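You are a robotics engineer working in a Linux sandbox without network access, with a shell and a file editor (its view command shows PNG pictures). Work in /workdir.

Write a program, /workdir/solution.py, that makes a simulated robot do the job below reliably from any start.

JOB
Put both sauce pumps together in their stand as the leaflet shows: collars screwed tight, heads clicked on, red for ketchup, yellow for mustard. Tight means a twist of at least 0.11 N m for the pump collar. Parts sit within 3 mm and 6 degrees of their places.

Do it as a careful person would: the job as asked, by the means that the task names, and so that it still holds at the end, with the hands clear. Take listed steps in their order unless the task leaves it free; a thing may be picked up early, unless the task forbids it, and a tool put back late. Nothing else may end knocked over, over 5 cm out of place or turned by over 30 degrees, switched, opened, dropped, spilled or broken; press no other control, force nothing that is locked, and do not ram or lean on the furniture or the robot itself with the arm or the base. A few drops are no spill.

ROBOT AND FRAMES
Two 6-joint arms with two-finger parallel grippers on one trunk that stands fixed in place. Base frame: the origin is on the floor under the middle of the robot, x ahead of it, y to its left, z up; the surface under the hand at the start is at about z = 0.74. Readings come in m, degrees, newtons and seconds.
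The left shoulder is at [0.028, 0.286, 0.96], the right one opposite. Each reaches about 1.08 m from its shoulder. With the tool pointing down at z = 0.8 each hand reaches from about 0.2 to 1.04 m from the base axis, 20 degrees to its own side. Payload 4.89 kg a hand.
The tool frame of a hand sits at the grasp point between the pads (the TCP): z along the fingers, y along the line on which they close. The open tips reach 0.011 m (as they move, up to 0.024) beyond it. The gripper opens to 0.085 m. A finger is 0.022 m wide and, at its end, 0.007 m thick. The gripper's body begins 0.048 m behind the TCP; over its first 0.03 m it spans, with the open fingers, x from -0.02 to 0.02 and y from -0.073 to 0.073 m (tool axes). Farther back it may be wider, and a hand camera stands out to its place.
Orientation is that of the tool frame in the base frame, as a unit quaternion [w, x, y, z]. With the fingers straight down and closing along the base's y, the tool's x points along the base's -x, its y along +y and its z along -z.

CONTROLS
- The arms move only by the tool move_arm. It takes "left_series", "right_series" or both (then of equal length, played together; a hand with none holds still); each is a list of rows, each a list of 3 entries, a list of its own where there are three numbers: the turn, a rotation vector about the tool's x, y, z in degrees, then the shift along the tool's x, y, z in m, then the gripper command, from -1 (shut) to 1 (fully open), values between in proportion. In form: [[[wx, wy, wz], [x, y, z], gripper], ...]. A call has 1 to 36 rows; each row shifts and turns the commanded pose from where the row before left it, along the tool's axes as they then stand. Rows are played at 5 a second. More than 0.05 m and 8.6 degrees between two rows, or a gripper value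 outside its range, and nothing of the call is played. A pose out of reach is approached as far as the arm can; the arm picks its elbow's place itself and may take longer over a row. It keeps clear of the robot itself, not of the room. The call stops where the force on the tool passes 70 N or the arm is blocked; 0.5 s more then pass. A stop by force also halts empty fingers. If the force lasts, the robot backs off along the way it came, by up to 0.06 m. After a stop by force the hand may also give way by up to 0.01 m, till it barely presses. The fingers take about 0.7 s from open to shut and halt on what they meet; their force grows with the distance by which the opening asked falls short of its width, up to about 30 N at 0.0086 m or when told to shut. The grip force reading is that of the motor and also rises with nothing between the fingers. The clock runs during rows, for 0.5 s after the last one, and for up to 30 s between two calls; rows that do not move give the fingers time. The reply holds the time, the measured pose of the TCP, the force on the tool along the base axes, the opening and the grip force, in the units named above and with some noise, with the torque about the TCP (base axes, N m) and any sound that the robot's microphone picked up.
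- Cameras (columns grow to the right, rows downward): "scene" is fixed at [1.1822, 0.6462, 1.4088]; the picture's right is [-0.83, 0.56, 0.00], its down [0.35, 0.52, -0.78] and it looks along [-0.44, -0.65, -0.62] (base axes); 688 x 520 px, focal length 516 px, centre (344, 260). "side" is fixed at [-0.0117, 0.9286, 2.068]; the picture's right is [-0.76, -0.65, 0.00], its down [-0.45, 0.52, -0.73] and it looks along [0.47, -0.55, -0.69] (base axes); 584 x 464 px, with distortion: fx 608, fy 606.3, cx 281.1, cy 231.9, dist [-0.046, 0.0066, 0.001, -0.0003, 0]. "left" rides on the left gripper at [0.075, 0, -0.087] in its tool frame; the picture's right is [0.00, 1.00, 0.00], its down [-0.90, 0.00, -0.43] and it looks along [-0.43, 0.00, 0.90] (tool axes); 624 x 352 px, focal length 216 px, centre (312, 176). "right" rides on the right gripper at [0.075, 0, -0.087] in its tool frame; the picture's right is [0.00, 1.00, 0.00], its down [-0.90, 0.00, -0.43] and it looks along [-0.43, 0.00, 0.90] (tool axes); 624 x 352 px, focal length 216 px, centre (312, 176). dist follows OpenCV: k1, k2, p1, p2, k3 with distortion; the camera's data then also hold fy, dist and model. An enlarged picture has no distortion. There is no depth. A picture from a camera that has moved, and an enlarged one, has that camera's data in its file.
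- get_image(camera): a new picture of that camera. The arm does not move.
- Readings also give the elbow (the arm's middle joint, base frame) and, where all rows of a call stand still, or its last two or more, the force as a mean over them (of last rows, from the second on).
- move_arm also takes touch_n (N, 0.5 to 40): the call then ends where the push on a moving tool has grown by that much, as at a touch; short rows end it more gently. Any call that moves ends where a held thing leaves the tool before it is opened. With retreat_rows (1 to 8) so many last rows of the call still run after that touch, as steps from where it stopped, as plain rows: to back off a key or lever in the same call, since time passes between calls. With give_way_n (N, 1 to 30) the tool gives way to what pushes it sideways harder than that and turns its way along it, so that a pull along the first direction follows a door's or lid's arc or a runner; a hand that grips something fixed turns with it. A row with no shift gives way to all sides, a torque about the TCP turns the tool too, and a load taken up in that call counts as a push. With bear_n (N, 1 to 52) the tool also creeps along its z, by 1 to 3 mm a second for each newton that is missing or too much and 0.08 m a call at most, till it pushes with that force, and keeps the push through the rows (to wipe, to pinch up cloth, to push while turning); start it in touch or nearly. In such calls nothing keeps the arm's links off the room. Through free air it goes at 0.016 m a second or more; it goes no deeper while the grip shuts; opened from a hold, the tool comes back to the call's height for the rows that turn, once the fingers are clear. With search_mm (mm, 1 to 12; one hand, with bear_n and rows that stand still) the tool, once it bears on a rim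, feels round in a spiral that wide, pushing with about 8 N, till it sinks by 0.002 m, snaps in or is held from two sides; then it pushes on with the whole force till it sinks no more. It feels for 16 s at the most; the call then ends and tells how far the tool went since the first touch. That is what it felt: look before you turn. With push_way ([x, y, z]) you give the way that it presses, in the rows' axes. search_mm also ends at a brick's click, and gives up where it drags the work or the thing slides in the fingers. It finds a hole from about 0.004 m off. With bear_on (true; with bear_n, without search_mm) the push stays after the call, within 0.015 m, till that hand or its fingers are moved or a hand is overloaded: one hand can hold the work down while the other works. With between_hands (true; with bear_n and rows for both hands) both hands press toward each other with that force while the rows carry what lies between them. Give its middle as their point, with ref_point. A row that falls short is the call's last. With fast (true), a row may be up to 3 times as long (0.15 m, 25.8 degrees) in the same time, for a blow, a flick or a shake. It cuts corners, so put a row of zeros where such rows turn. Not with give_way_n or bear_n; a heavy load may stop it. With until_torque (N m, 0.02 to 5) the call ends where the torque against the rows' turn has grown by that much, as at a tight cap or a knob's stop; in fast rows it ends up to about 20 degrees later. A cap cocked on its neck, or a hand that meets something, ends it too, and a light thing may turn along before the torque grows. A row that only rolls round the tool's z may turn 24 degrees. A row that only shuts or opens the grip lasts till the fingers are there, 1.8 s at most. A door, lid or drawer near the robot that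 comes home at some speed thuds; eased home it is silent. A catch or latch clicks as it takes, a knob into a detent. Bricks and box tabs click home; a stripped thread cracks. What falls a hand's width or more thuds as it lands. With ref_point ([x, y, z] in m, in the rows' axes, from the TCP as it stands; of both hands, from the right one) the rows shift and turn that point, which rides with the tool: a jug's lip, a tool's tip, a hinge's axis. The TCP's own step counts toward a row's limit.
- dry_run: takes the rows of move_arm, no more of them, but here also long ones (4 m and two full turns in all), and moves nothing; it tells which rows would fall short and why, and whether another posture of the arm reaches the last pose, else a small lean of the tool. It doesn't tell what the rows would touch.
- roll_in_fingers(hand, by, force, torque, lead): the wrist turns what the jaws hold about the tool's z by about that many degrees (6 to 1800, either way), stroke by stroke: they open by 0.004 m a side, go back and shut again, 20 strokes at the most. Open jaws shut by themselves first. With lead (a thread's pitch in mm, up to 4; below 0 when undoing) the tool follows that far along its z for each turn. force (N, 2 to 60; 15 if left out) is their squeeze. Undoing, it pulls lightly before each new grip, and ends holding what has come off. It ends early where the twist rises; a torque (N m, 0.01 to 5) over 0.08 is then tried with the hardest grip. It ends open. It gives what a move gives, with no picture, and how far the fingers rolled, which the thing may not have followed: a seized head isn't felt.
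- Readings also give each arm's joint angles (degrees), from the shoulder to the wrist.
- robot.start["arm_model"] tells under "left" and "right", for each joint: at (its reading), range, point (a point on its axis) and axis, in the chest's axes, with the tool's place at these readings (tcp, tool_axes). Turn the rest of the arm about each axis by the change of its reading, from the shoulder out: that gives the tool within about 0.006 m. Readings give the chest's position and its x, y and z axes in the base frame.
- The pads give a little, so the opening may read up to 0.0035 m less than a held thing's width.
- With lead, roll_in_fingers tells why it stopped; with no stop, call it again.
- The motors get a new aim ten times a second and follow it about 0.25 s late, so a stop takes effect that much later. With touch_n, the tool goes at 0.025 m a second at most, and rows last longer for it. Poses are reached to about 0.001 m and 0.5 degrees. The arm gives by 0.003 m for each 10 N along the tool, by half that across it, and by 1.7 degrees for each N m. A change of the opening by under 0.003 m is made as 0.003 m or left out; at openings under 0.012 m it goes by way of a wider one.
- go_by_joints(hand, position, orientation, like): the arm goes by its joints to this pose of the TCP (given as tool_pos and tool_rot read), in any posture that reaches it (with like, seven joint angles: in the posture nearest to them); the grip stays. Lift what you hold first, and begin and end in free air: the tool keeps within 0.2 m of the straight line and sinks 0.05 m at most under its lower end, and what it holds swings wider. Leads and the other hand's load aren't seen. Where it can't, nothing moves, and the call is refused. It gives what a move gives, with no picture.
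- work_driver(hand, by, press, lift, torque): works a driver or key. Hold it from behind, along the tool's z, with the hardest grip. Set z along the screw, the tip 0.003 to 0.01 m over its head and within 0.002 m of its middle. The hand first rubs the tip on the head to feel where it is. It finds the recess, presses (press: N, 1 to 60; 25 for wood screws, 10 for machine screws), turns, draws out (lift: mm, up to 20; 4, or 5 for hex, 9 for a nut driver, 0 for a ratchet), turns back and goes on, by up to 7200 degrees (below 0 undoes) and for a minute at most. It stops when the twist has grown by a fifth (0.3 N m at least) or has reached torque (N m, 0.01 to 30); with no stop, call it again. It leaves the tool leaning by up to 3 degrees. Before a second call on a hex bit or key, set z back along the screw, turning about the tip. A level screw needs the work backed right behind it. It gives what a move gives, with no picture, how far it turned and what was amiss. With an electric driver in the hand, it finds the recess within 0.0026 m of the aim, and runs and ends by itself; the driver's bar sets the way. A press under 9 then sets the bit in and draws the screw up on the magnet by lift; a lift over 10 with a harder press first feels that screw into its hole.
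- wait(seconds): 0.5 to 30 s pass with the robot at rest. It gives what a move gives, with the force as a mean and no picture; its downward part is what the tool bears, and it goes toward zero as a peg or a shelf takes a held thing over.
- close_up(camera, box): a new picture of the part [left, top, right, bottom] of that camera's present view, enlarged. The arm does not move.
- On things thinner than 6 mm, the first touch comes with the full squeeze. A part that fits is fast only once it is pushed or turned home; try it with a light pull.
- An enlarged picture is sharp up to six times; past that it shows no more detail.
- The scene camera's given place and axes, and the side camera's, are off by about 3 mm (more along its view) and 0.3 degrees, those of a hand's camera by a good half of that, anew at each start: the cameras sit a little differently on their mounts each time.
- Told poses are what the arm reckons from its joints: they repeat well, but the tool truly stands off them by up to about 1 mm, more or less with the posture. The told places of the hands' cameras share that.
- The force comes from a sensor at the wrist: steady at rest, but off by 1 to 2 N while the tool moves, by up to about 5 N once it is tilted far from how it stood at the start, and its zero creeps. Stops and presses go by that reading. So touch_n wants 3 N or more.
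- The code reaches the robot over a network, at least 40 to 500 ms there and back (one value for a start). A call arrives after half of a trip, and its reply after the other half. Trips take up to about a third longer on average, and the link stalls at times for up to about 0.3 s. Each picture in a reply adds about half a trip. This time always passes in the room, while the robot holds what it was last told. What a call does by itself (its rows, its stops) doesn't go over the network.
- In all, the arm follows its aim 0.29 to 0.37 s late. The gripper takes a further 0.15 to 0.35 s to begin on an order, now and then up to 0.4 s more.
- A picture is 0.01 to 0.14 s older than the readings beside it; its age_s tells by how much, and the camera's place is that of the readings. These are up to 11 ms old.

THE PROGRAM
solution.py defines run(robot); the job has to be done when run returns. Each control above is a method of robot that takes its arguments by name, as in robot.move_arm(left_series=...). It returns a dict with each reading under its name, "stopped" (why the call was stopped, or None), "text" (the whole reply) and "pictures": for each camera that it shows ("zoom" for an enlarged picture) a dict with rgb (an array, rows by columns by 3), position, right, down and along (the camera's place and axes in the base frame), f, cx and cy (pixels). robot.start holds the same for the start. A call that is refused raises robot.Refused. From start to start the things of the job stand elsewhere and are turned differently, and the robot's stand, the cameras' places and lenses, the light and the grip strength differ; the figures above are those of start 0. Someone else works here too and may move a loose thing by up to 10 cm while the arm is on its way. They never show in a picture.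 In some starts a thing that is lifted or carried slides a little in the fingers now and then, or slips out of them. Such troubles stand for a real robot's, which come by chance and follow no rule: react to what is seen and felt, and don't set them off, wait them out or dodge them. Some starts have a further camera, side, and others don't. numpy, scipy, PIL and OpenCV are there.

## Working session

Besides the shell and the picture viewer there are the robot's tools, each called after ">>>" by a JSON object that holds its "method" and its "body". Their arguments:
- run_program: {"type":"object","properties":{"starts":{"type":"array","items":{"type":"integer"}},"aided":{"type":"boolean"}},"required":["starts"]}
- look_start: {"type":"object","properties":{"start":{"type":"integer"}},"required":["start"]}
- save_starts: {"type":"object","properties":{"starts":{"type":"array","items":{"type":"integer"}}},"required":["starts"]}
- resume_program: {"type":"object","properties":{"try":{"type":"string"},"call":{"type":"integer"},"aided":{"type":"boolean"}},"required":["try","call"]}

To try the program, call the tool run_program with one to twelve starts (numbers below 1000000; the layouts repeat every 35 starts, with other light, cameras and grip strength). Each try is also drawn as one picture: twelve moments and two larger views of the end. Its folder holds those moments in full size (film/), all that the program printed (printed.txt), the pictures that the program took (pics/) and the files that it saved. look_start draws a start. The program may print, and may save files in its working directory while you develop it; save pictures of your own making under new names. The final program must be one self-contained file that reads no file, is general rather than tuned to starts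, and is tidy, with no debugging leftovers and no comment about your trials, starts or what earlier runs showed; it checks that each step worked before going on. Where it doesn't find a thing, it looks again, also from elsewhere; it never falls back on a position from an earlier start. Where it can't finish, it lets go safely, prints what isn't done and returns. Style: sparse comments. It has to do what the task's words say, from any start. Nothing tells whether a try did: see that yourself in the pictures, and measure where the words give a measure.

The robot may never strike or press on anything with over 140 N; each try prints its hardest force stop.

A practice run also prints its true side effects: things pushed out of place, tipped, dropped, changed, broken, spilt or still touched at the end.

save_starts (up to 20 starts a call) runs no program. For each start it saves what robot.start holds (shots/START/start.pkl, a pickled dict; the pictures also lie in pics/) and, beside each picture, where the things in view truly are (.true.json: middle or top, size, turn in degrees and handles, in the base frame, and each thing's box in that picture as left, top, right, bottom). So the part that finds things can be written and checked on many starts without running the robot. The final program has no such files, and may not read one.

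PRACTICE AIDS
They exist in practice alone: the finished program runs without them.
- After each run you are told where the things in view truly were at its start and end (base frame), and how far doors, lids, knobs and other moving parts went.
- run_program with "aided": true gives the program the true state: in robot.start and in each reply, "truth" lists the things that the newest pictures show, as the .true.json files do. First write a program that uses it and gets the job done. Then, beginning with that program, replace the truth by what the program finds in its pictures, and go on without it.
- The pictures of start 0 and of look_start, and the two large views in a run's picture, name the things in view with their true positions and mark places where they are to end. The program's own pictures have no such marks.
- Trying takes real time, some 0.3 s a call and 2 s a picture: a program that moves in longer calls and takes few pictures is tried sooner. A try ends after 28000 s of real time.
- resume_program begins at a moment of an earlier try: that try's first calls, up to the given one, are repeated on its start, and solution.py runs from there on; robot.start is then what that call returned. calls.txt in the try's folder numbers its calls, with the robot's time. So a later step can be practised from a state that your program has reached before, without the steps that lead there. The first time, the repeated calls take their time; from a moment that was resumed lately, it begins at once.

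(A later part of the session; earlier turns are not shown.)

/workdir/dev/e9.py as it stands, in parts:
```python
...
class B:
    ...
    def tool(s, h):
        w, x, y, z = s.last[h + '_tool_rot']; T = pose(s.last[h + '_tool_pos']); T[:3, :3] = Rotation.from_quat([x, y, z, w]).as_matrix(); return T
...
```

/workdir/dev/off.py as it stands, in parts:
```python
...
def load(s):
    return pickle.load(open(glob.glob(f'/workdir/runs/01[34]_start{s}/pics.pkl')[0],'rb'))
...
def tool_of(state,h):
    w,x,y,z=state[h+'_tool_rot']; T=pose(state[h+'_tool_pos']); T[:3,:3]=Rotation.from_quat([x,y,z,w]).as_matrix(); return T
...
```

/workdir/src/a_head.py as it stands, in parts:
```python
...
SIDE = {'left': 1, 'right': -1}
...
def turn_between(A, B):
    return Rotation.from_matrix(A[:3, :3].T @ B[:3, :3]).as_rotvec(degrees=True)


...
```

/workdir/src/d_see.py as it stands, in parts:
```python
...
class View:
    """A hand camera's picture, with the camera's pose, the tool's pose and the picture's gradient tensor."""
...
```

```bash
cd /workdir; cat dev/base0.py; echo ------; cat dev/e7.py; echo -----; cat dev/e8.py; echo; cat dev/mk.sh; cat dev/sheet.py; ls runs
```

```text
import numpy as np, cv2, pickle, time
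from PIL import Image
from scipy.spatial.transform import Rotation as Rot
np.set_printoptions(precision=4, suppress=True, linewidth=160)
CAM_AT=np.array([0.075,0,-0.087])
CAM_ALONG=np.array([-0.4314,0,0.9021])
def unit(v):
    v=np.asarray(v,float); return v/np.linalg.norm(v)
def down(yaw,pitch=0):
    """tool x points along yaw+180 (camera side); yaw 0 is the start pose; pitch>0 tips fingers toward yaw"""
    return Rot.from_euler('z',yaw,degrees=True).as_matrix()@np.diag([-1.,1,-1])@Rot.from_euler('y',-pitch,degrees=True).as_matrix()
class Bot:
    def __init__(s,robot):
        s.r=robot; s.last=robot.start; s.grip={'left':1.,'right':1.}; s.n=0
    def pose(s,h):
        q=s.last[h+'_tool_rot']
        return np.array(s.last[h+'_tool_pos']),Rot.from_quat([q[1],q[2],q[3],q[0]]).as_matrix()
    def call(s,name,**k):
        r=getattr(s.r,name)(**k)
        if 'left_tool_pos' in r: s.last=r
        return r
    def rows(s,h,p,R,grip=None,step=0.045,turn=8,p0=None,R0=None):
        if p0 is None: p0,R0=s.pose(h)
        if R is None: R=R0
        if grip is None: grip=s.grip[h]
        s.grip[h]=grip
        p=np.asarray(p,float)
        rv=Rot.from_matrix(R0.T@R).as_rotvec()
        n=int(max(1,np.ceil(np.linalg.norm(p-p0)/step),np.ceil(np.degrees(np.linalg.norm(rv))/turn)))
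        out=[]
        for i in range(n):
            Ri=R0@Rot.from_rotvec(rv*i/n).as_matrix()
            out.append([np.degrees(rv/n).tolist(),(Ri.T@(p-p0)/n).tolist(),float(grip)])
        return out
    def go(s,h,p,R=None,grip=None,step=0.045,turn=8,**k):
        rows=s.rows(h,p,R,grip,step,turn)
        for i in range(0,len(rows),36):
            r=s.call('move_arm',**{h+'_series':rows[i:i+36]},**k)
            if r['stopped']: break
        return r
    def gap(s,h,w,n=1):
        g=float(np.clip(w/0.085*2-1,-1,1)); s.grip[h]=g
        return s.call('move_arm',**{h+'_series':[[[0,0,0],[0,0,0],g]]*n})
    def rep(s,h,tag=''):
        r=s.last; p,R=s.pose(h)
        print(f"[{r['time_s']}] {tag} {h} p={p} z={R[:,2]} F={r[h+'_force']} T={r[h+'_ft_torque']} gap={r[h+'_finger_gap']} gf={r[h+'_grip_force']} stop={r['stopped']}",
              [l for l in r['text'].split('\n') if not l.startswith(('left_','right_','chest','time_s','left joints','right joints'))])
    def look(s,h,target,dist,yaw,pitch):
        R=down(yaw,pitch)
        p=np.asarray(target)-R@(CAM_AT+CAM_ALONG*dist)
        return s.go(h,p,R)
    def zoom(s,h,target,rad,name=None):
        p,R=s.pose(h)
        c=R.T@(np.asarray(target)-p)-CAM_AT
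        d=c@CAM_ALONG; u=312+215.8*c[1]/d; v=176+215.8*(c@np.array([-0.9021,0,-0.4314]))/d
        hh=max(215.8*rad/d,29.4); w=hh*624/352
        u=np.clip(u,w,624-w); v=np.clip(v,hh,352-hh)
        r=s.call('close_up',camera=h,box=[int(round(u-w)),int(round(v-hh)),int(round(u+w)),int(round(v+hh))])
        pic=r['pictures']['zoom']
        if name:
            Image.fromarray(pic['rgb']).save(name+'.png'); pickle.dump(pic,open(name+'.pkl','wb'))
        return pic
    def truth(s,names=None,cam='scene'):
        r=s.call('get_image',camera=cam)
        T=r['truth']
        if isinstance(T,dict): T=T.get('things',T)
        for t in T:
            if names is None or any(n in t['name'] for n in names): print('   T',t['name'],t['centre'],t['yaw'],t['tilt'],t['foot_top_z'],{k:v for k,v in t.items() if k not in('name','centre','yaw','tilt','foot_top_z','size','box')} or '')
        return T
def szoom(b,pic,cam,target,rad,name=None):
    d=np.asarray(target)-pic['position']; z=d@pic['along']; H,W=pic['rgb'].shape[:2]
    u=pic['cx']+pic['f']*(d@pic['right'])/z; v=pic['cy']+pic['f']*(d@pic['down'])/z
    hh=max(pic['f']*rad/z,H/12); w=hh*W/H
    u=np.clip(u,w,W-w); v=np.clip(v,hh,H-hh)
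    r=b.call('close_up',camera=cam,box=[int(round(u-w)),int(round(v-hh)),int(round(u+w)),int(round(v+hh))])
    p=r['pictures']['zoom']; p['state']={k:v for k,v in b.last.items() if k not in('pictures','text')}
    if name:
        Image.fromarray(p['rgb']).save(name+'.png'); pickle.dump(p,open(name+'.pkl','wb'))
    return p
def frame(z,x):
    z=unit(z); x=unit(x-z*(z@x)); return np.stack([x,np.cross(z,x),z],1)
def tip(w): return 0.0243-0.0572+np.sqrt(0.0572**2-(w/2-0.0054)**2)
UP=np.array([0,0,1.])
------
    h='right'; b.grip[h]=-1; b.grip['left']=1; R=down(0)
    W=np.array([0.772,0.0133,0])
    N=['collar','barrel','cover','jar','stand']
    def tr():
        r=b.call('get_image',camera='scene')
        print('     ',[(t['name'][-6:],t['centre'][2],t['yaw'],t['tilt']) for t in r['truth'] if abs(t['centre'][1]-0.013)<0.06 and any(n in t['name'] for n in N)])
    b.gap(h,0.055); b.go(h,W+[0,0,0.96],down(0))
    b.go('left',[0.75,0.16,1.0],down(-90)); b.rep('left')
    RH=down(-90,82); b.gap('left',0.062)
    b.go('left',[0.77,0.12,0.93],RH); b.rep('left'); print(b.last['left_joint angles'],b.last['left_elbow'])
    P=W+[0,0,0.8515]-RH[:,2]*0.0125
    b.go('left',P-RH[:,2]*0.06,RH); b.rep('left'); print(b.last['left_joint angles'],b.last['left_elbow'])
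    b.go('left',P,RH,step=0.005,touch_n=5); b.rep('left'); print(b.last['left_joint angles'],b.last['left_elbow'])
    b.gap('left',0); b.rep('left','shut'); tr()
    szoom(b,sc,'scene',W+[0,0,0.875],0.08,f'c0')
    b.zoom('left',W+[0,0,0.87],0.04,'h0')
    b.go(h,W+[0,0,0.96],down(90+70)); b.rep(h)
    b.go(h,W+[0,0,0.8915],down(90+70),step=0.005,touch_n=5); b.rep(h)
    szoom(b,sc,'scene',W+[0,0,0.875],0.08,f'c1')
    for i in range(8):
        b.gap(h,0); b.rep(h,'shut')
        b.call('move_arm',right_series=[[[0,0,10],[0,0,0.003/36],-1]]*14,until_torque=0.2); b.rep(h,'turn'); print(b.last['right_joint angles'][-1]); b.rep('left')
        tr()
        if i==0: szoom(b,sc,'scene',W+[0,0,0.875],0.08,f'c2')
        b.gap(h,0.05)
        b.go(h,W+[0,0,0.8915],down(90+70)); b.rep(h,'back')
    b.zoom('left',W+[0,0,0.87],0.04,'h1')
-----
    h='right'; b.grip[h]=-1; b.grip['left']=-1; R=down(0)
    W=np.array([0.772,0.0133,0])
    N=['collar','barrel','plunger','head']
    def tr():
        r=b.call('get_image',camera='scene')
        print('     ',[(t['name'][-6:],t['centre'],t['yaw'],t['tilt']) for t in r['truth'] if abs(t['centre'][1]-0.013)<0.06 and any(n in t['name'] for n in N)])
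    b.rep(h); tr()
    for i in range(12):
        b.call('move_arm',right_series=[[[0,0,3],[0,0,0],-1]]); t=[b.last['right_ft_torque'][2]]
        for k in range(2): t.append(b.call('wait',seconds=0.5)['right_ft_torque'][2])
        print(i,b.last['right_joint angles'][-1],t,b.last['left_finger_gap'])
        if np.mean(t)>0.3: break
    tr()
    b.gap(h,0.055); b.rep(h); tr()
    b.go(h,W+[0,0,1.0]); b.go(h,[0.6,-0.3,1.0],down(0))
    b.gap('left',0.062); p,R=b.pose('left'); b.go('left',p-R[:,2]*0.07); b.go('left',p-R[:,2]*0.07+UP*0.12)
    h='left'
    b.go(h,[0.74,0.25,1.0],down(-90)); b.go(h,[0.74,0.3,1.0],down(0))
    p=pick([0.7485,0.329],0.755,0.034,0.055,0)
    P=np.array([0.8,0.25,1.02]); d=unit(P-sc['position']); z=unit(np.array([0,0,-1.])+d*d[2])
    show('head',0.015,0.04)
    R=frame(z,np.cross(d,z))
    if R[0,0]>0: R=frame(z,-np.cross(d,z))
    b.go(h,P,R); szoom(b,sc,'scene',P+z*0.015,0.05,'head_side2')
    R=down(-17)
    b.go(h,W+[0,0,1.0],R); b.go(h,W+[0,0,0.955],R); b.rep(h)
    b.go(h,W+[0,0,0.92],R,step=0.002,touch_n=4); b.rep(h,'touch'); tr()
    szoom(b,sc,'scene',W+[0,0,0.9],0.06,f'c0')
    for i in range(10):
        b.call('move_arm',left_series=[[[0,0,0],[0,0,0.0015],-1]]+[[[0,0,0],[0,0,0],-1]]*2); b.rep(h,'push'); tr()
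        if b.last['left_force'][2]>35: break
    szoom(b,sc,'scene',W+[0,0,0.9],0.06,f'c1')

#!/bin/bash
cd /workdir/dev; cat "$@" > ../solution.py; python3 -m py_compile ../solution.py
import pickle,sys,numpy as np,cv2
from PIL import Image
def sheet(ims,cols,scale=1,out='/tmp/m.png'):
    ims=[cv2.resize(i,None,fx=scale,fy=scale,interpolation=cv2.INTER_AREA if scale<1 else cv2.INTER_CUBIC) if scale!=1 else i for i in ims]
    h=max(i.shape[0] for i in ims); w=max(i.shape[1] for i in ims)
    W=np.zeros((h*((len(ims)+cols-1)//cols),w*cols,3),np.uint8)
    for k,i in enumerate(ims): W[k//cols*h:k//cols*h+i.shape[0],k%cols*w:k%cols*w+i.shape[1]]=i
    Image.fromarray(W).save(out)
003_start0
004_start0
005_start0
006_start0
007_start0
008_start0
009_start0
010_start0
011_start0
012_start0
013_start0
013_start30
013_start8
014_start12
014_start15
014_start19
014_start2
014_start25
014_start28
014_start3
014_start34
014_start4
014_start5
014_start7
014_start9
015_start3
```

View /workdir/start0/pics/000_scene.png

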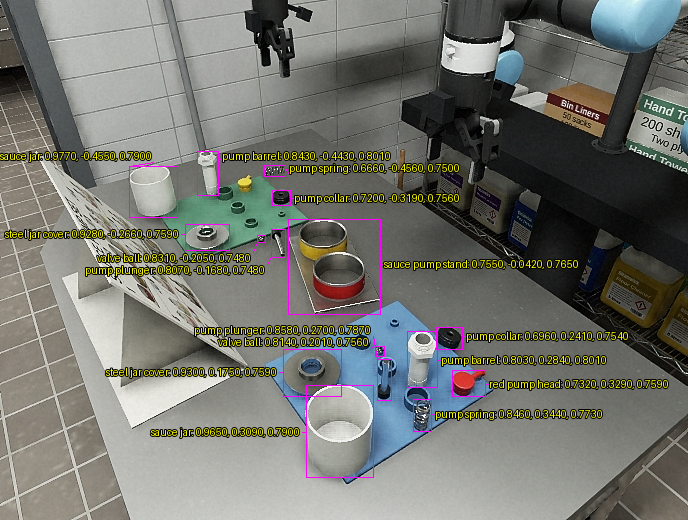

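```bash
cd /workdir; df -h . | tail -1; grep -n "push\|touch\|heard" runs/012_start0/printed.txt | cut -c1-260 | tail -24; grep -A1 "push" runs/012_start0/printed.txt | grep "^ " | cut -c1-330 | tail -12; ls runs/014_start2 runs/014_start2/pics | head -30; cat runs/014_start2/pics/*zoom.json | head -30
```

```text
/dev/vda        252G  2.4G   79G   3% /
19:[359.8] touch left p=[0.7725 0.0132 0.9429] z=[-0.0043 -0.0014 -1.    ] F=[-0.7, 0.1, 0.8] T=[-0.02, -0.07, -0.01] gap=0.0336 gf=30.1 stop=stopped in row 9 (left hand): the force on the tool changed by as much as was asked; the commanded pose now lies on th
21:[361.9] push left p=[0.7725 0.0131 0.9426] z=[-0.0023 -0.0017 -1.    ] F=[-0.9, 0.1, 3.1] T=[-0.02, -0.09, 0.0] gap=0.0336 gf=29.6 stop=None []
23:[363.6] push left p=[0.7725 0.0127 0.9422] z=[-0.0023 -0.0017 -1.    ] F=[-1.3, 0.6, 4.3] T=[-0.08, -0.13, -0.01] gap=0.0336 gf=29.9 stop=None []
25:[365.2] push left p=[0.7721 0.0134 0.9414] z=[-0.0003 -0.002  -1.    ] F=[-0.3, 0.4, 5.8] T=[-0.07, -0.06, -0.01] gap=0.0336 gf=30.0 stop=None []
27:[366.9] push left p=[0.7727 0.013  0.9401] z=[-0.0003 -0.002  -1.    ] F=[-1.0, 0.2, 7.0] T=[-0.02, -0.07, 0.0] gap=0.0336 gf=29.8 stop=None []
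29:[368.5] push left p=[0.7725 0.0132 0.9397] z=[ 0.0017 -0.0023 -1.    ] F=[-0.5, -0.3, 8.4] T=[0.03, -0.05, 0.0] gap=0.0336 gf=30.2 stop=None []
31:[370.2] push left p=[0.7725 0.0131 0.939 ] z=[ 0.0017 -0.0023 -1.    ] F=[-0.9, -0.2, 10.7] T=[0.01, -0.07, 0.0] gap=0.0336 gf=29.6 stop=None []
33:[371.8] push left p=[0.7723 0.0133 0.9386] z=[ 0.0037 -0.0026 -1.    ] F=[-0.5, 0.1, 11.9] T=[-0.06, -0.07, 0.0] gap=0.0336 gf=29.3 stop=None []
35:[373.5] push left p=[0.7728 0.013  0.9382] z=[ 0.0037 -0.0026 -1.    ] F=[-1.5, 0.4, 13.6] T=[-0.03, -0.03, 0.0] gap=0.0336 gf=29.7 stop=None []
37:[375.1] push left p=[0.7727 0.0131 0.9377] z=[ 0.0037 -0.0026 -1.    ] F=[-0.9, 0.1, 15.4] T=[-0.03, -0.05, -0.01] gap=0.0336 gf=30.1 stop=None []
39:[376.8] push left p=[0.7724 0.0134 0.9338] z=[ 0.0017 -0.0023 -1.    ] F=[-0.1, 0.0, 11.4] T=[-0.01, -0.05, 0.0] gap=0.0336 gf=29.8 stop=None ['heard: snap']
      [('barrel', [0.772, 0.013, 0.817], -15.0, 0), ('lunger', [0.773, 0.013, 0.876], -95.0, 1), ('p head', [0.757, 0.018, 0.924], -108.0, 0), ('collar', [0.772, 0.013, 0.867], 151.0, 0)]
      [('barrel', [0.772, 0.013, 0.817], -15.0, 0), ('lunger', [0.773, 0.013, 0.876], -95.0, 1), ('p head', [0.758, 0.018, 0.923], -108.0, 0), ('collar', [0.772, 0.013, 0.867], 151.0, 0)]
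      [('barrel', [0.772, 0.013, 0.817], -15.0, 0), ('lunger', [0.773, 0.013, 0.875], -95.0, 1), ('p head', [0.757, 0.018, 0.922], -108.0, 0), ('collar', [0.772, 0.013, 0.867], 151.0, 0)]
      [('barrel', [0.772, 0.013, 0.817], -15.0, 0), ('lunger', [0.773, 0.013, 0.875], -95.0, 1), ('p head', [0.758, 0.018, 0.921], -108.0, 0), ('collar', [0.772, 0.013, 0.867], 151.0, 0)]
      [('barrel', [0.772, 0.013, 0.817], -15.0, 0), ('lunger', [0.773, 0.013, 0.875], -95.0, 1), ('p head', [0.757, 0.018, 0.921], -108.0, 0), ('collar', [0.772, 0.013, 0.867], 151.0, 0)]
      [('barrel', [0.772, 0.013, 0.817], -15.0, 0), ('lunger', [0.773, 0.013, 0.875], -95.0, 1), ('p head', [0.758, 0.018, 0.92], -108.0, 0), ('collar', [0.772, 0.013, 0.867], 151.0, 0)]
      [('barrel', [0.772, 0.013, 0.817], -15.0, 0), ('lunger', [0.773, 0.013, 0.875], -95.0, 1), ('p head', [0.758, 0.018, 0.92], -108.0, 0), ('collar', [0.772, 0.013, 0.867], 151.0, 0)]
      [('barrel', [0.772, 0.013, 0.817], -15.0, 0), ('lunger', [0.773, 0.013, 0.875], -95.0, 1), ('p head', [0.758, 0.018, 0.919], -108.0, 0), ('collar', [0.772, 0.013, 0.867], 151.0, 0)]
      [('barrel', [0.772, 0.013, 0.817], -15.0, 0), ('lunger', [0.773, 0.013, 0.875], -95.0, 1), ('p head', [0.758, 0.018, 0.919], -108.0, 0), ('collar', [0.772, 0.013, 0.867], 151.0, 0)]
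      [('barrel', [0.772, 0.013, 0.817], -15.0, 0), ('lunger', [0.773, 0.013, 0.875], -95.0, 1), ('p head', [0.758, 0.018, 0.915], -108.0, 0), ('collar', [0.772, 0.013, 0.867], 151.0, 0)]
runs/014_start2:
calls.txt
film
film.png
pics
pics.pkl
printed.txt
solution.py

runs/014_start2/pics:
000_left.json
000_left.png
000_right.json
000_right.png
000_scene.json
000_scene.png
000_side.json
000_side.png
002_zoom.json
002_zoom.png
003_zoom.json
003_zoom.png
006_zoom.json
006_zoom.png
007_zoom.json
007_zoom.png
009_zoom.json
009_zoom.png
010_zoom.json
010_zoom.png
{"position": [0.4623, 0.1606, 1.1367], "right": [0.0002, 1.0, -0.0005], "down": [0.9026, 0.0001, 0.4304], "along": [0.4304, -0.0005, -0.9026], "f": 431.6, "cx": 312.0, "cy": 52.0, "age_s": 0.04}{"position": [0.4846, -0.2638, 1.1382], "right": [0.0009, 1.0, -0.0003], "down": [0.9027, -0.0006, 0.4303], "along": [0.4303, -0.0007, -0.9027], "f": 431.6, "cx": 312.0, "cy": 52.0, "age_s": 0.022}{"position": [0.69, -0.0292, 1.1342], "right": [-1.0, 0.0049, 0.0037], "down": [0.0061, 0.9021, 0.4315], "along": [-0.0012, 0.4315, -0.9022], "f": 381.7, "cx": 421.7, "cy": 311.3, "age_s": 0.037}{"position": [0.8685, -0.5304, 1.1366], "right": [0.9701, 0.0027, 0.2427], "down": [-0.1022, -0.9024, 0.4186], "along": [0.2201, -0.4309, -0.8752], "f": 381.7, "cx": 483.6, "cy": 311.3, "age_s": 0.051}{"position": [0.8698, 0.0524, 1.1358], "right": [-0.9688, -0.0079, -0.2476], "down": [-0.1134, 0.9028, 0.4149], "along": [0.2202, 0.43, -0.8755], "f": 381.7, "cx": 140.4, "cy": 311.3, "age_s": 0.031}{"position": [0.6897, -0.4509, 1.1348], "right": [1.0, 0.002, 0.0039], "down": [0.0001, -0.9038, 0.4279], "along": [0.0044, -0.4279, -0.9038], "f": 381.7, "cx": 205.9, "cy": 311.3, "age_s": 0.046}{"position": [0.6905, 0.1322, 1.1353], "right": [-1.0,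 -0.0008, -0.002], "down": [-0.0016, 0.9042, 0.427], "along": [0.0015, 0.427, -0.9042], "f": 381.7, "cx": 419.9, "cy": 311.3, "age_s": 0.031}{"position": [0.871, -0.3713, 1.1343], "right": [0.9713, -0.0015, 0.238], "down": [-0.1041, -0.9019, 0.4192], "along": [0.2139, -0.4319, -0.8762], "f": 381.7, "cx": 483.6, "cy": 311.3, "age_s": 0.046}{"position": [0.8714, 0.2097, 1.1339], "right": [-0.9719, 0.0033, -0.2352], "down": [-0.0981, 0.9032, 0.4178], "along": [0.2138, 0.4292, -0.8776], "f": 381.7, "cx": 142.2, "cy": 311.3, "age_s": 0.021}{"position": [0.6895, -0.2898, 1.1351], "right": [1.0, -0.0027, 0.0039], "down": [-0.0041, -0.9015, 0.4326], "along": [0.0023, -0.4326, -0.9015], "f": 381.7, "cx": 205.9, "cy": 311.3, "age_s": 0.046}{"position": [0.6896, 0.2907, 1.1342], "right": [-1.0, 0.0041, -0.0049], "down": [0.0015, 0.9007, 0.4345], "along": [0.0061, 0.4345, -0.9007], "f": 381.7, "cx": 419.9, "cy": 311.3, "age_s": 0.032}{"position": [0.8706, -0.211, 1.1359], "right": [0.9712, -0.005, 0.2382], "down": [-0.1061, -0.9043, 0.4136], "along": [0.2134, -0.427, -0.8787], "f": 381.7, "cx": 483.6, "cy": 311.3, "age_s": 0.036}{"position": [0.8703, 0.3725, 1.1342], "right": [-0.9709, 0.003, -0.2394], "down": [-0.0994, 0.9046, 0.4145], "along": [0.2178, 0.4262, -0.878], "f": 381.7, "cx": 142.2, "cy": 311.3, "age_s": 0.031}{"position": [0.6881, -0.1307, 1.1358], "right": [1.0, 0.0038, 0.0064], "down": [0.0006, -0.9011, 0.4335], "along": [0.0073, -0.4335, -0.9011], "f": 381.7, "cx": 205.9, "cy": 311.3, "age_s": 0.023}{"position": [0.6894, 0.4505, 1.1342], "right": [-1.0, -0.0015, -0.0065], "down": [-0.0042, 0.902, 0.4317], "along": [0.0052, 0.4318, -0.902], "f": 381.7, "cx": 419.9, "cy": 311.3, "age_s": 0.025}{"position": [0.8708, -0.0511, 1.134], "right": [0.9711, -0.0041, 0.2384],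 "down": [-0.1058, -0.9033, 0.4157], "along": [0.2137, -0.4289, -0.8777], "f": 381.7, "cx": 485.3, "cy": 311.3, "age_s": 0.04}{"position": [0.8714, 0.5311, 1.1333], "right": [-0.9721, -0.0006, -0.2343], "down": [-0.1008, 0.9038, 0.416], "along": [0.2116, 0.428, -0.8787], "f": 381.7, "cx": 144.0, "cy": 311.3, "age_s": 0.025}{"position": [0.6905, 0.0293, 1.1366], "right": [1.0, -0.0038, -0.0026], "down": [-0.0022, -0.9021, 0.4316], "along": [-0.004, -0.4316, -0.9021], "f": 381.7, "cx": 204.1, "cy": 311.3, "age_s": 0.04}{"position": [0.8252, 0.226, 1.0059], "right": [-0.0026, 1.0, -0.0021], "down": [0.9035, 0.0033, 0.4285], "along": [0.4285, -0.0008, -0.9035], "f": 834.8, "cx": 310.1, "cy": 367.5, "age_s": 0.026}{"position": [0.8252, 0.226, 1.0056], "right": [-0.0026, 1.0, -0.0021], "down": [0.9036, 0.0033, 0.4283], "along": [0.4283, -0.0008, -0.9036], "f": 1899.1, "cx": 1077.6, "cy": -176.0, "age_s": 0.039}{"position": [0.8252, 0.226, 1.0056], "right": [-0.0026, 1.0, -0.0021], "down": [0.9036, 0.0033, 0.4283], "along": [0.4283, -0.0008, -0.9036], "f": 1899.1, "cx": -453.6, "cy": -176.0, "age_s": 0.03}{"position": [0.8243, -0.225, 1.0065], "right": [-0.0019, 1.0, -0.0065], "down": [0.9021, 0.0044, 0.4314], "along": [0.4314, -0.005, -0.9021], "f": 834.8, "cx": 310.1, "cy": 367.5, "age_s": 0.021}{"position": [0.8243, -0.225, 1.0065], "right": [-0.0019, 1.0, -0.0065], "down": [0.9021, 0.0044, 0.4315], "along": [0.4315, -0.005, -0.9021], "f": 1899.1, "cx": 1077.6, "cy": -176.0, "age_s": 0.034}{"position": [0.8244, -0.225, 1.0065], "right": [-0.0018, 1.0, -0.0064], "down": [0.9021, 0.0044, 0.4315], "along": [0.4315, -0.005, -0.902], "f": 1899.1, "cx": -453.6, "cy": -176.0, "age_s": 0.024}{"position": [0.8617, 0.175, 0.9858], "right": [-0.9393, 0.3433, -0.0009], "down": [0.31, 0.8493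, 0.4271], "along": [0.1474, 0.4009, -0.9042], "f": 773.9, "cx": 312.0, "cy": 341.0, "age_s": 0.044}{"position": [0.8619, -0.174, 0.9867], "right": [0.9415, 0.3371, 0.0005], "down": [0.3042, -0.8503, 0.4294], "along": [0.1453, -0.4041, -0.9032], "f": 773.9, "cx": 315.6, "cy": 344.6, "age_s": 0.025}{"position": [0.8618, 0.2771, 0.9859], "right": [0.9398, 0.3417, 0.0003], "down": [0.3086, -0.849, 0.4289], "along": [0.1468, -0.4031, -0.9034], "f": 767.3, "cx": 313.8, "cy": 341.3, "age_s": 0.048}{"position": [0.8611, -0.2771, 0.9868], "right": [-0.9407, 0.3391, 0.0014], "down": [0.3064, 0.8481, 0.4322], "along": [0.1455, 0.407, -0.9018], "f": 773.9, "cx": 315.6, "cy": 341.0, "age_s": 0.039}{"position": [0.9225, 0.2624, 0.9851], "right": [0.6398, -0.7685, 0.0014], "down": [-0.6944, -0.5773, 0.4295], "along": [-0.3293, -0.2758, -0.9031], "f": 773.9, "cx": 312.0, "cy": 337.4, "age_s": 0.035}{"position": [0.9213, -0.2607, 0.9872], "right": [-0.6459, -0.7634, -0.0041], "down": [-0.6904, 0.5818, 0.4299], "along": [-0.3259, 0.2804, -0.9028], "f": 773.9, "cx": 312.0, "cy": 344.6, "age_s": 0.026}{"position": [0.7439, 0.2258, 0.9485], "right": [-0.0035, 1.0, 0.0024], "down": [0.6718, 0.0005, 0.7407], "along": [0.7407, 0.0042, -0.6718], "f": 773.9, "cx": 312.0, "cy": 344.6, "age_s": 0.049}{"position": [0.7441, -0.2261, 0.9506], "right": [-0.0003, 1.0, 0.0018], "down": [0.6811, -0.001, 0.7323], "along": [0.7323, 0.0015, -0.6811], "f": 773.9, "cx": 312.0, "cy": 337.4, "age_s": 0.04}{"position": [0.7442, 0.2256, 0.9484], "right": [-0.0025, 1.0, 0.0032], "down": [0.6724, -0.0007, 0.7402], "along": [0.7402, 0.0039, -0.6724], "f": 765.1, "cx": 312.0, "cy": -31.4, "age_s": 0.026}{"position": [0.7442, -0.2262, 0.9505], "right": [-0.0008, 1.0, 0.0017], "down": [0.6813, -0.0006, 0.7321], "along":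 [0.7321, 0.0017, -0.6813], "f": 765.1, "cx": 312.0, "cy": -31.4, "age_s": 0.041}{"position": [0.7442, 0.2256, 0.9484], "right": [-0.0025, 1.0, 0.0032], "down": [0.6724, -0.0007, 0.7402], "along": [0.7402, 0.004, -0.6724], "f": 765.1, "cx": 312.0, "cy": -31.4, "age_s": 0.027}{"position": [0.7442, -0.2262, 0.9505], "right": [-0.0008, 1.0, 0.0017], "down": [0.6813, -0.0006, 0.7321], "along": [0.7321, 0.0017, -0.6813], "f": 765.1, "cx": 312.0, "cy": -31.4, "age_s": 0.019}
```

```bash
cd /workdir; export OMP_NUM_THREADS=1 OPENBLAS_NUM_THREADS=1; cat > /tmp/a.py <<'E'
exec(open('/workdir/dev/off.py').read())
import json
for s in range(35):
    st=pickle.load(open(f'/workdir/shots/{s}/start.pkl','rb'))
    o=[]
    for h in SIDE:
        p=st['pictures'][h]; v=View(p,np.zeros(3),0.085); T=tool_of(st,h)
        o.append(f"{p['f']:.1f} {p['rgb'].shape[:2]} {(T[:3,3]-v.tool[:3,3])*1000} {np.linalg.norm(turn_between(T,v.tool)):.2f}")
    z=[]
    for f in glob.glob(f'/workdir/shots/{s}/pics/*scene.true.json'):
        t=json.load(open(f)); t=t if isinstance(t,list) else t.get('things')
        z=[(x['centre'],x['yaw']) for x in t if 'stand' in x['name']]
    if s%3==0: print(s,*o,z)
E
python3 /tmp/a.py
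```

```text
0 215.8 (352, 624) [1.1  0.32 0.3 ] 0.01 215.8 (352, 624) [-0.28  0.22 -0.78] 0.03 [([0.755, -0.042, 0.765], -107.0)]
3 215.8 (352, 624) [-1.19  0.34  0.14] 0.06 215.8 (352, 624) [ 0.23 -0.28 -0.76] 0.09 [([0.811, 0.009, 0.765], -88.0)]
6 215.8 (352, 624) [-0.53  0.29  0.24] 0.14 215.8 (352, 624) [ 0.48 -0.72 -0.65] 0.17 [([0.72, 0.005, 0.765], -92.0)]
9 215.8 (352, 624) [-0.73  0.63  0.24] 0.19 215.8 (352, 624) [ 0.71 -0.48 -0.41] 0.12 [([0.66, 0.003, 0.765], -64.0)]
12 215.8 (352, 624) [ 0.18 -1.37  0.07] 0.06 215.8 (352, 624) [ 0.46  0.65 -0.97] 0.13 [([0.83, 0.1, 0.765], -90.0)]
15 215.8 (352, 624) [-0.7   0.51  0.  ] 0.18 215.8 (352, 624) [ 0.43  0.15 -0.27] 0.09 [([0.775, 0.091, 0.765], -89.0)]
18 215.8 (352, 624) [-0.45 -0.34  0.23] 0.17 215.8 (352, 624) [ 0.93  0.44 -0.5 ] 0.17 [([0.689, -0.004, 0.765], -104.0)]
21 215.8 (352, 624) [-0.18 -1.44  0.11] 0.10 215.8 (352, 624) [ 0.52  0.32 -0.61] 0.05 [([0.761, 0.052, 0.765], -90.0)]
24 215.8 (352, 624) [0.43 1.38 0.31] 0.23 215.8 (352, 624) [ 0.23 -0.21 -0.52] 0.11 [([0.712, 0.116, 0.765], -92.0)]
27 215.8 (352, 624) [0.9  0.78 0.38] 0.07 215.8 (352, 624) [-0.27 -0.07 -0.67] 0.11 [([0.712, 0.097, 0.765], -11.0)]
30 215.8 (352, 624) [-0.37 -0.98 -0.07] 0.08 215.8 (352, 624) [ 0.51  0.2  -0.53] 0.09 [([0.873, 0.057, 0.765], 84.0)]
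33 215.8 (352, 624) [1.29 0.04 0.08] 0.08 215.8 (352, 624) [ 0.04  0.07 -0.68] 0.09 [([0.811, 0.117, 0.765], -91.0)]
```

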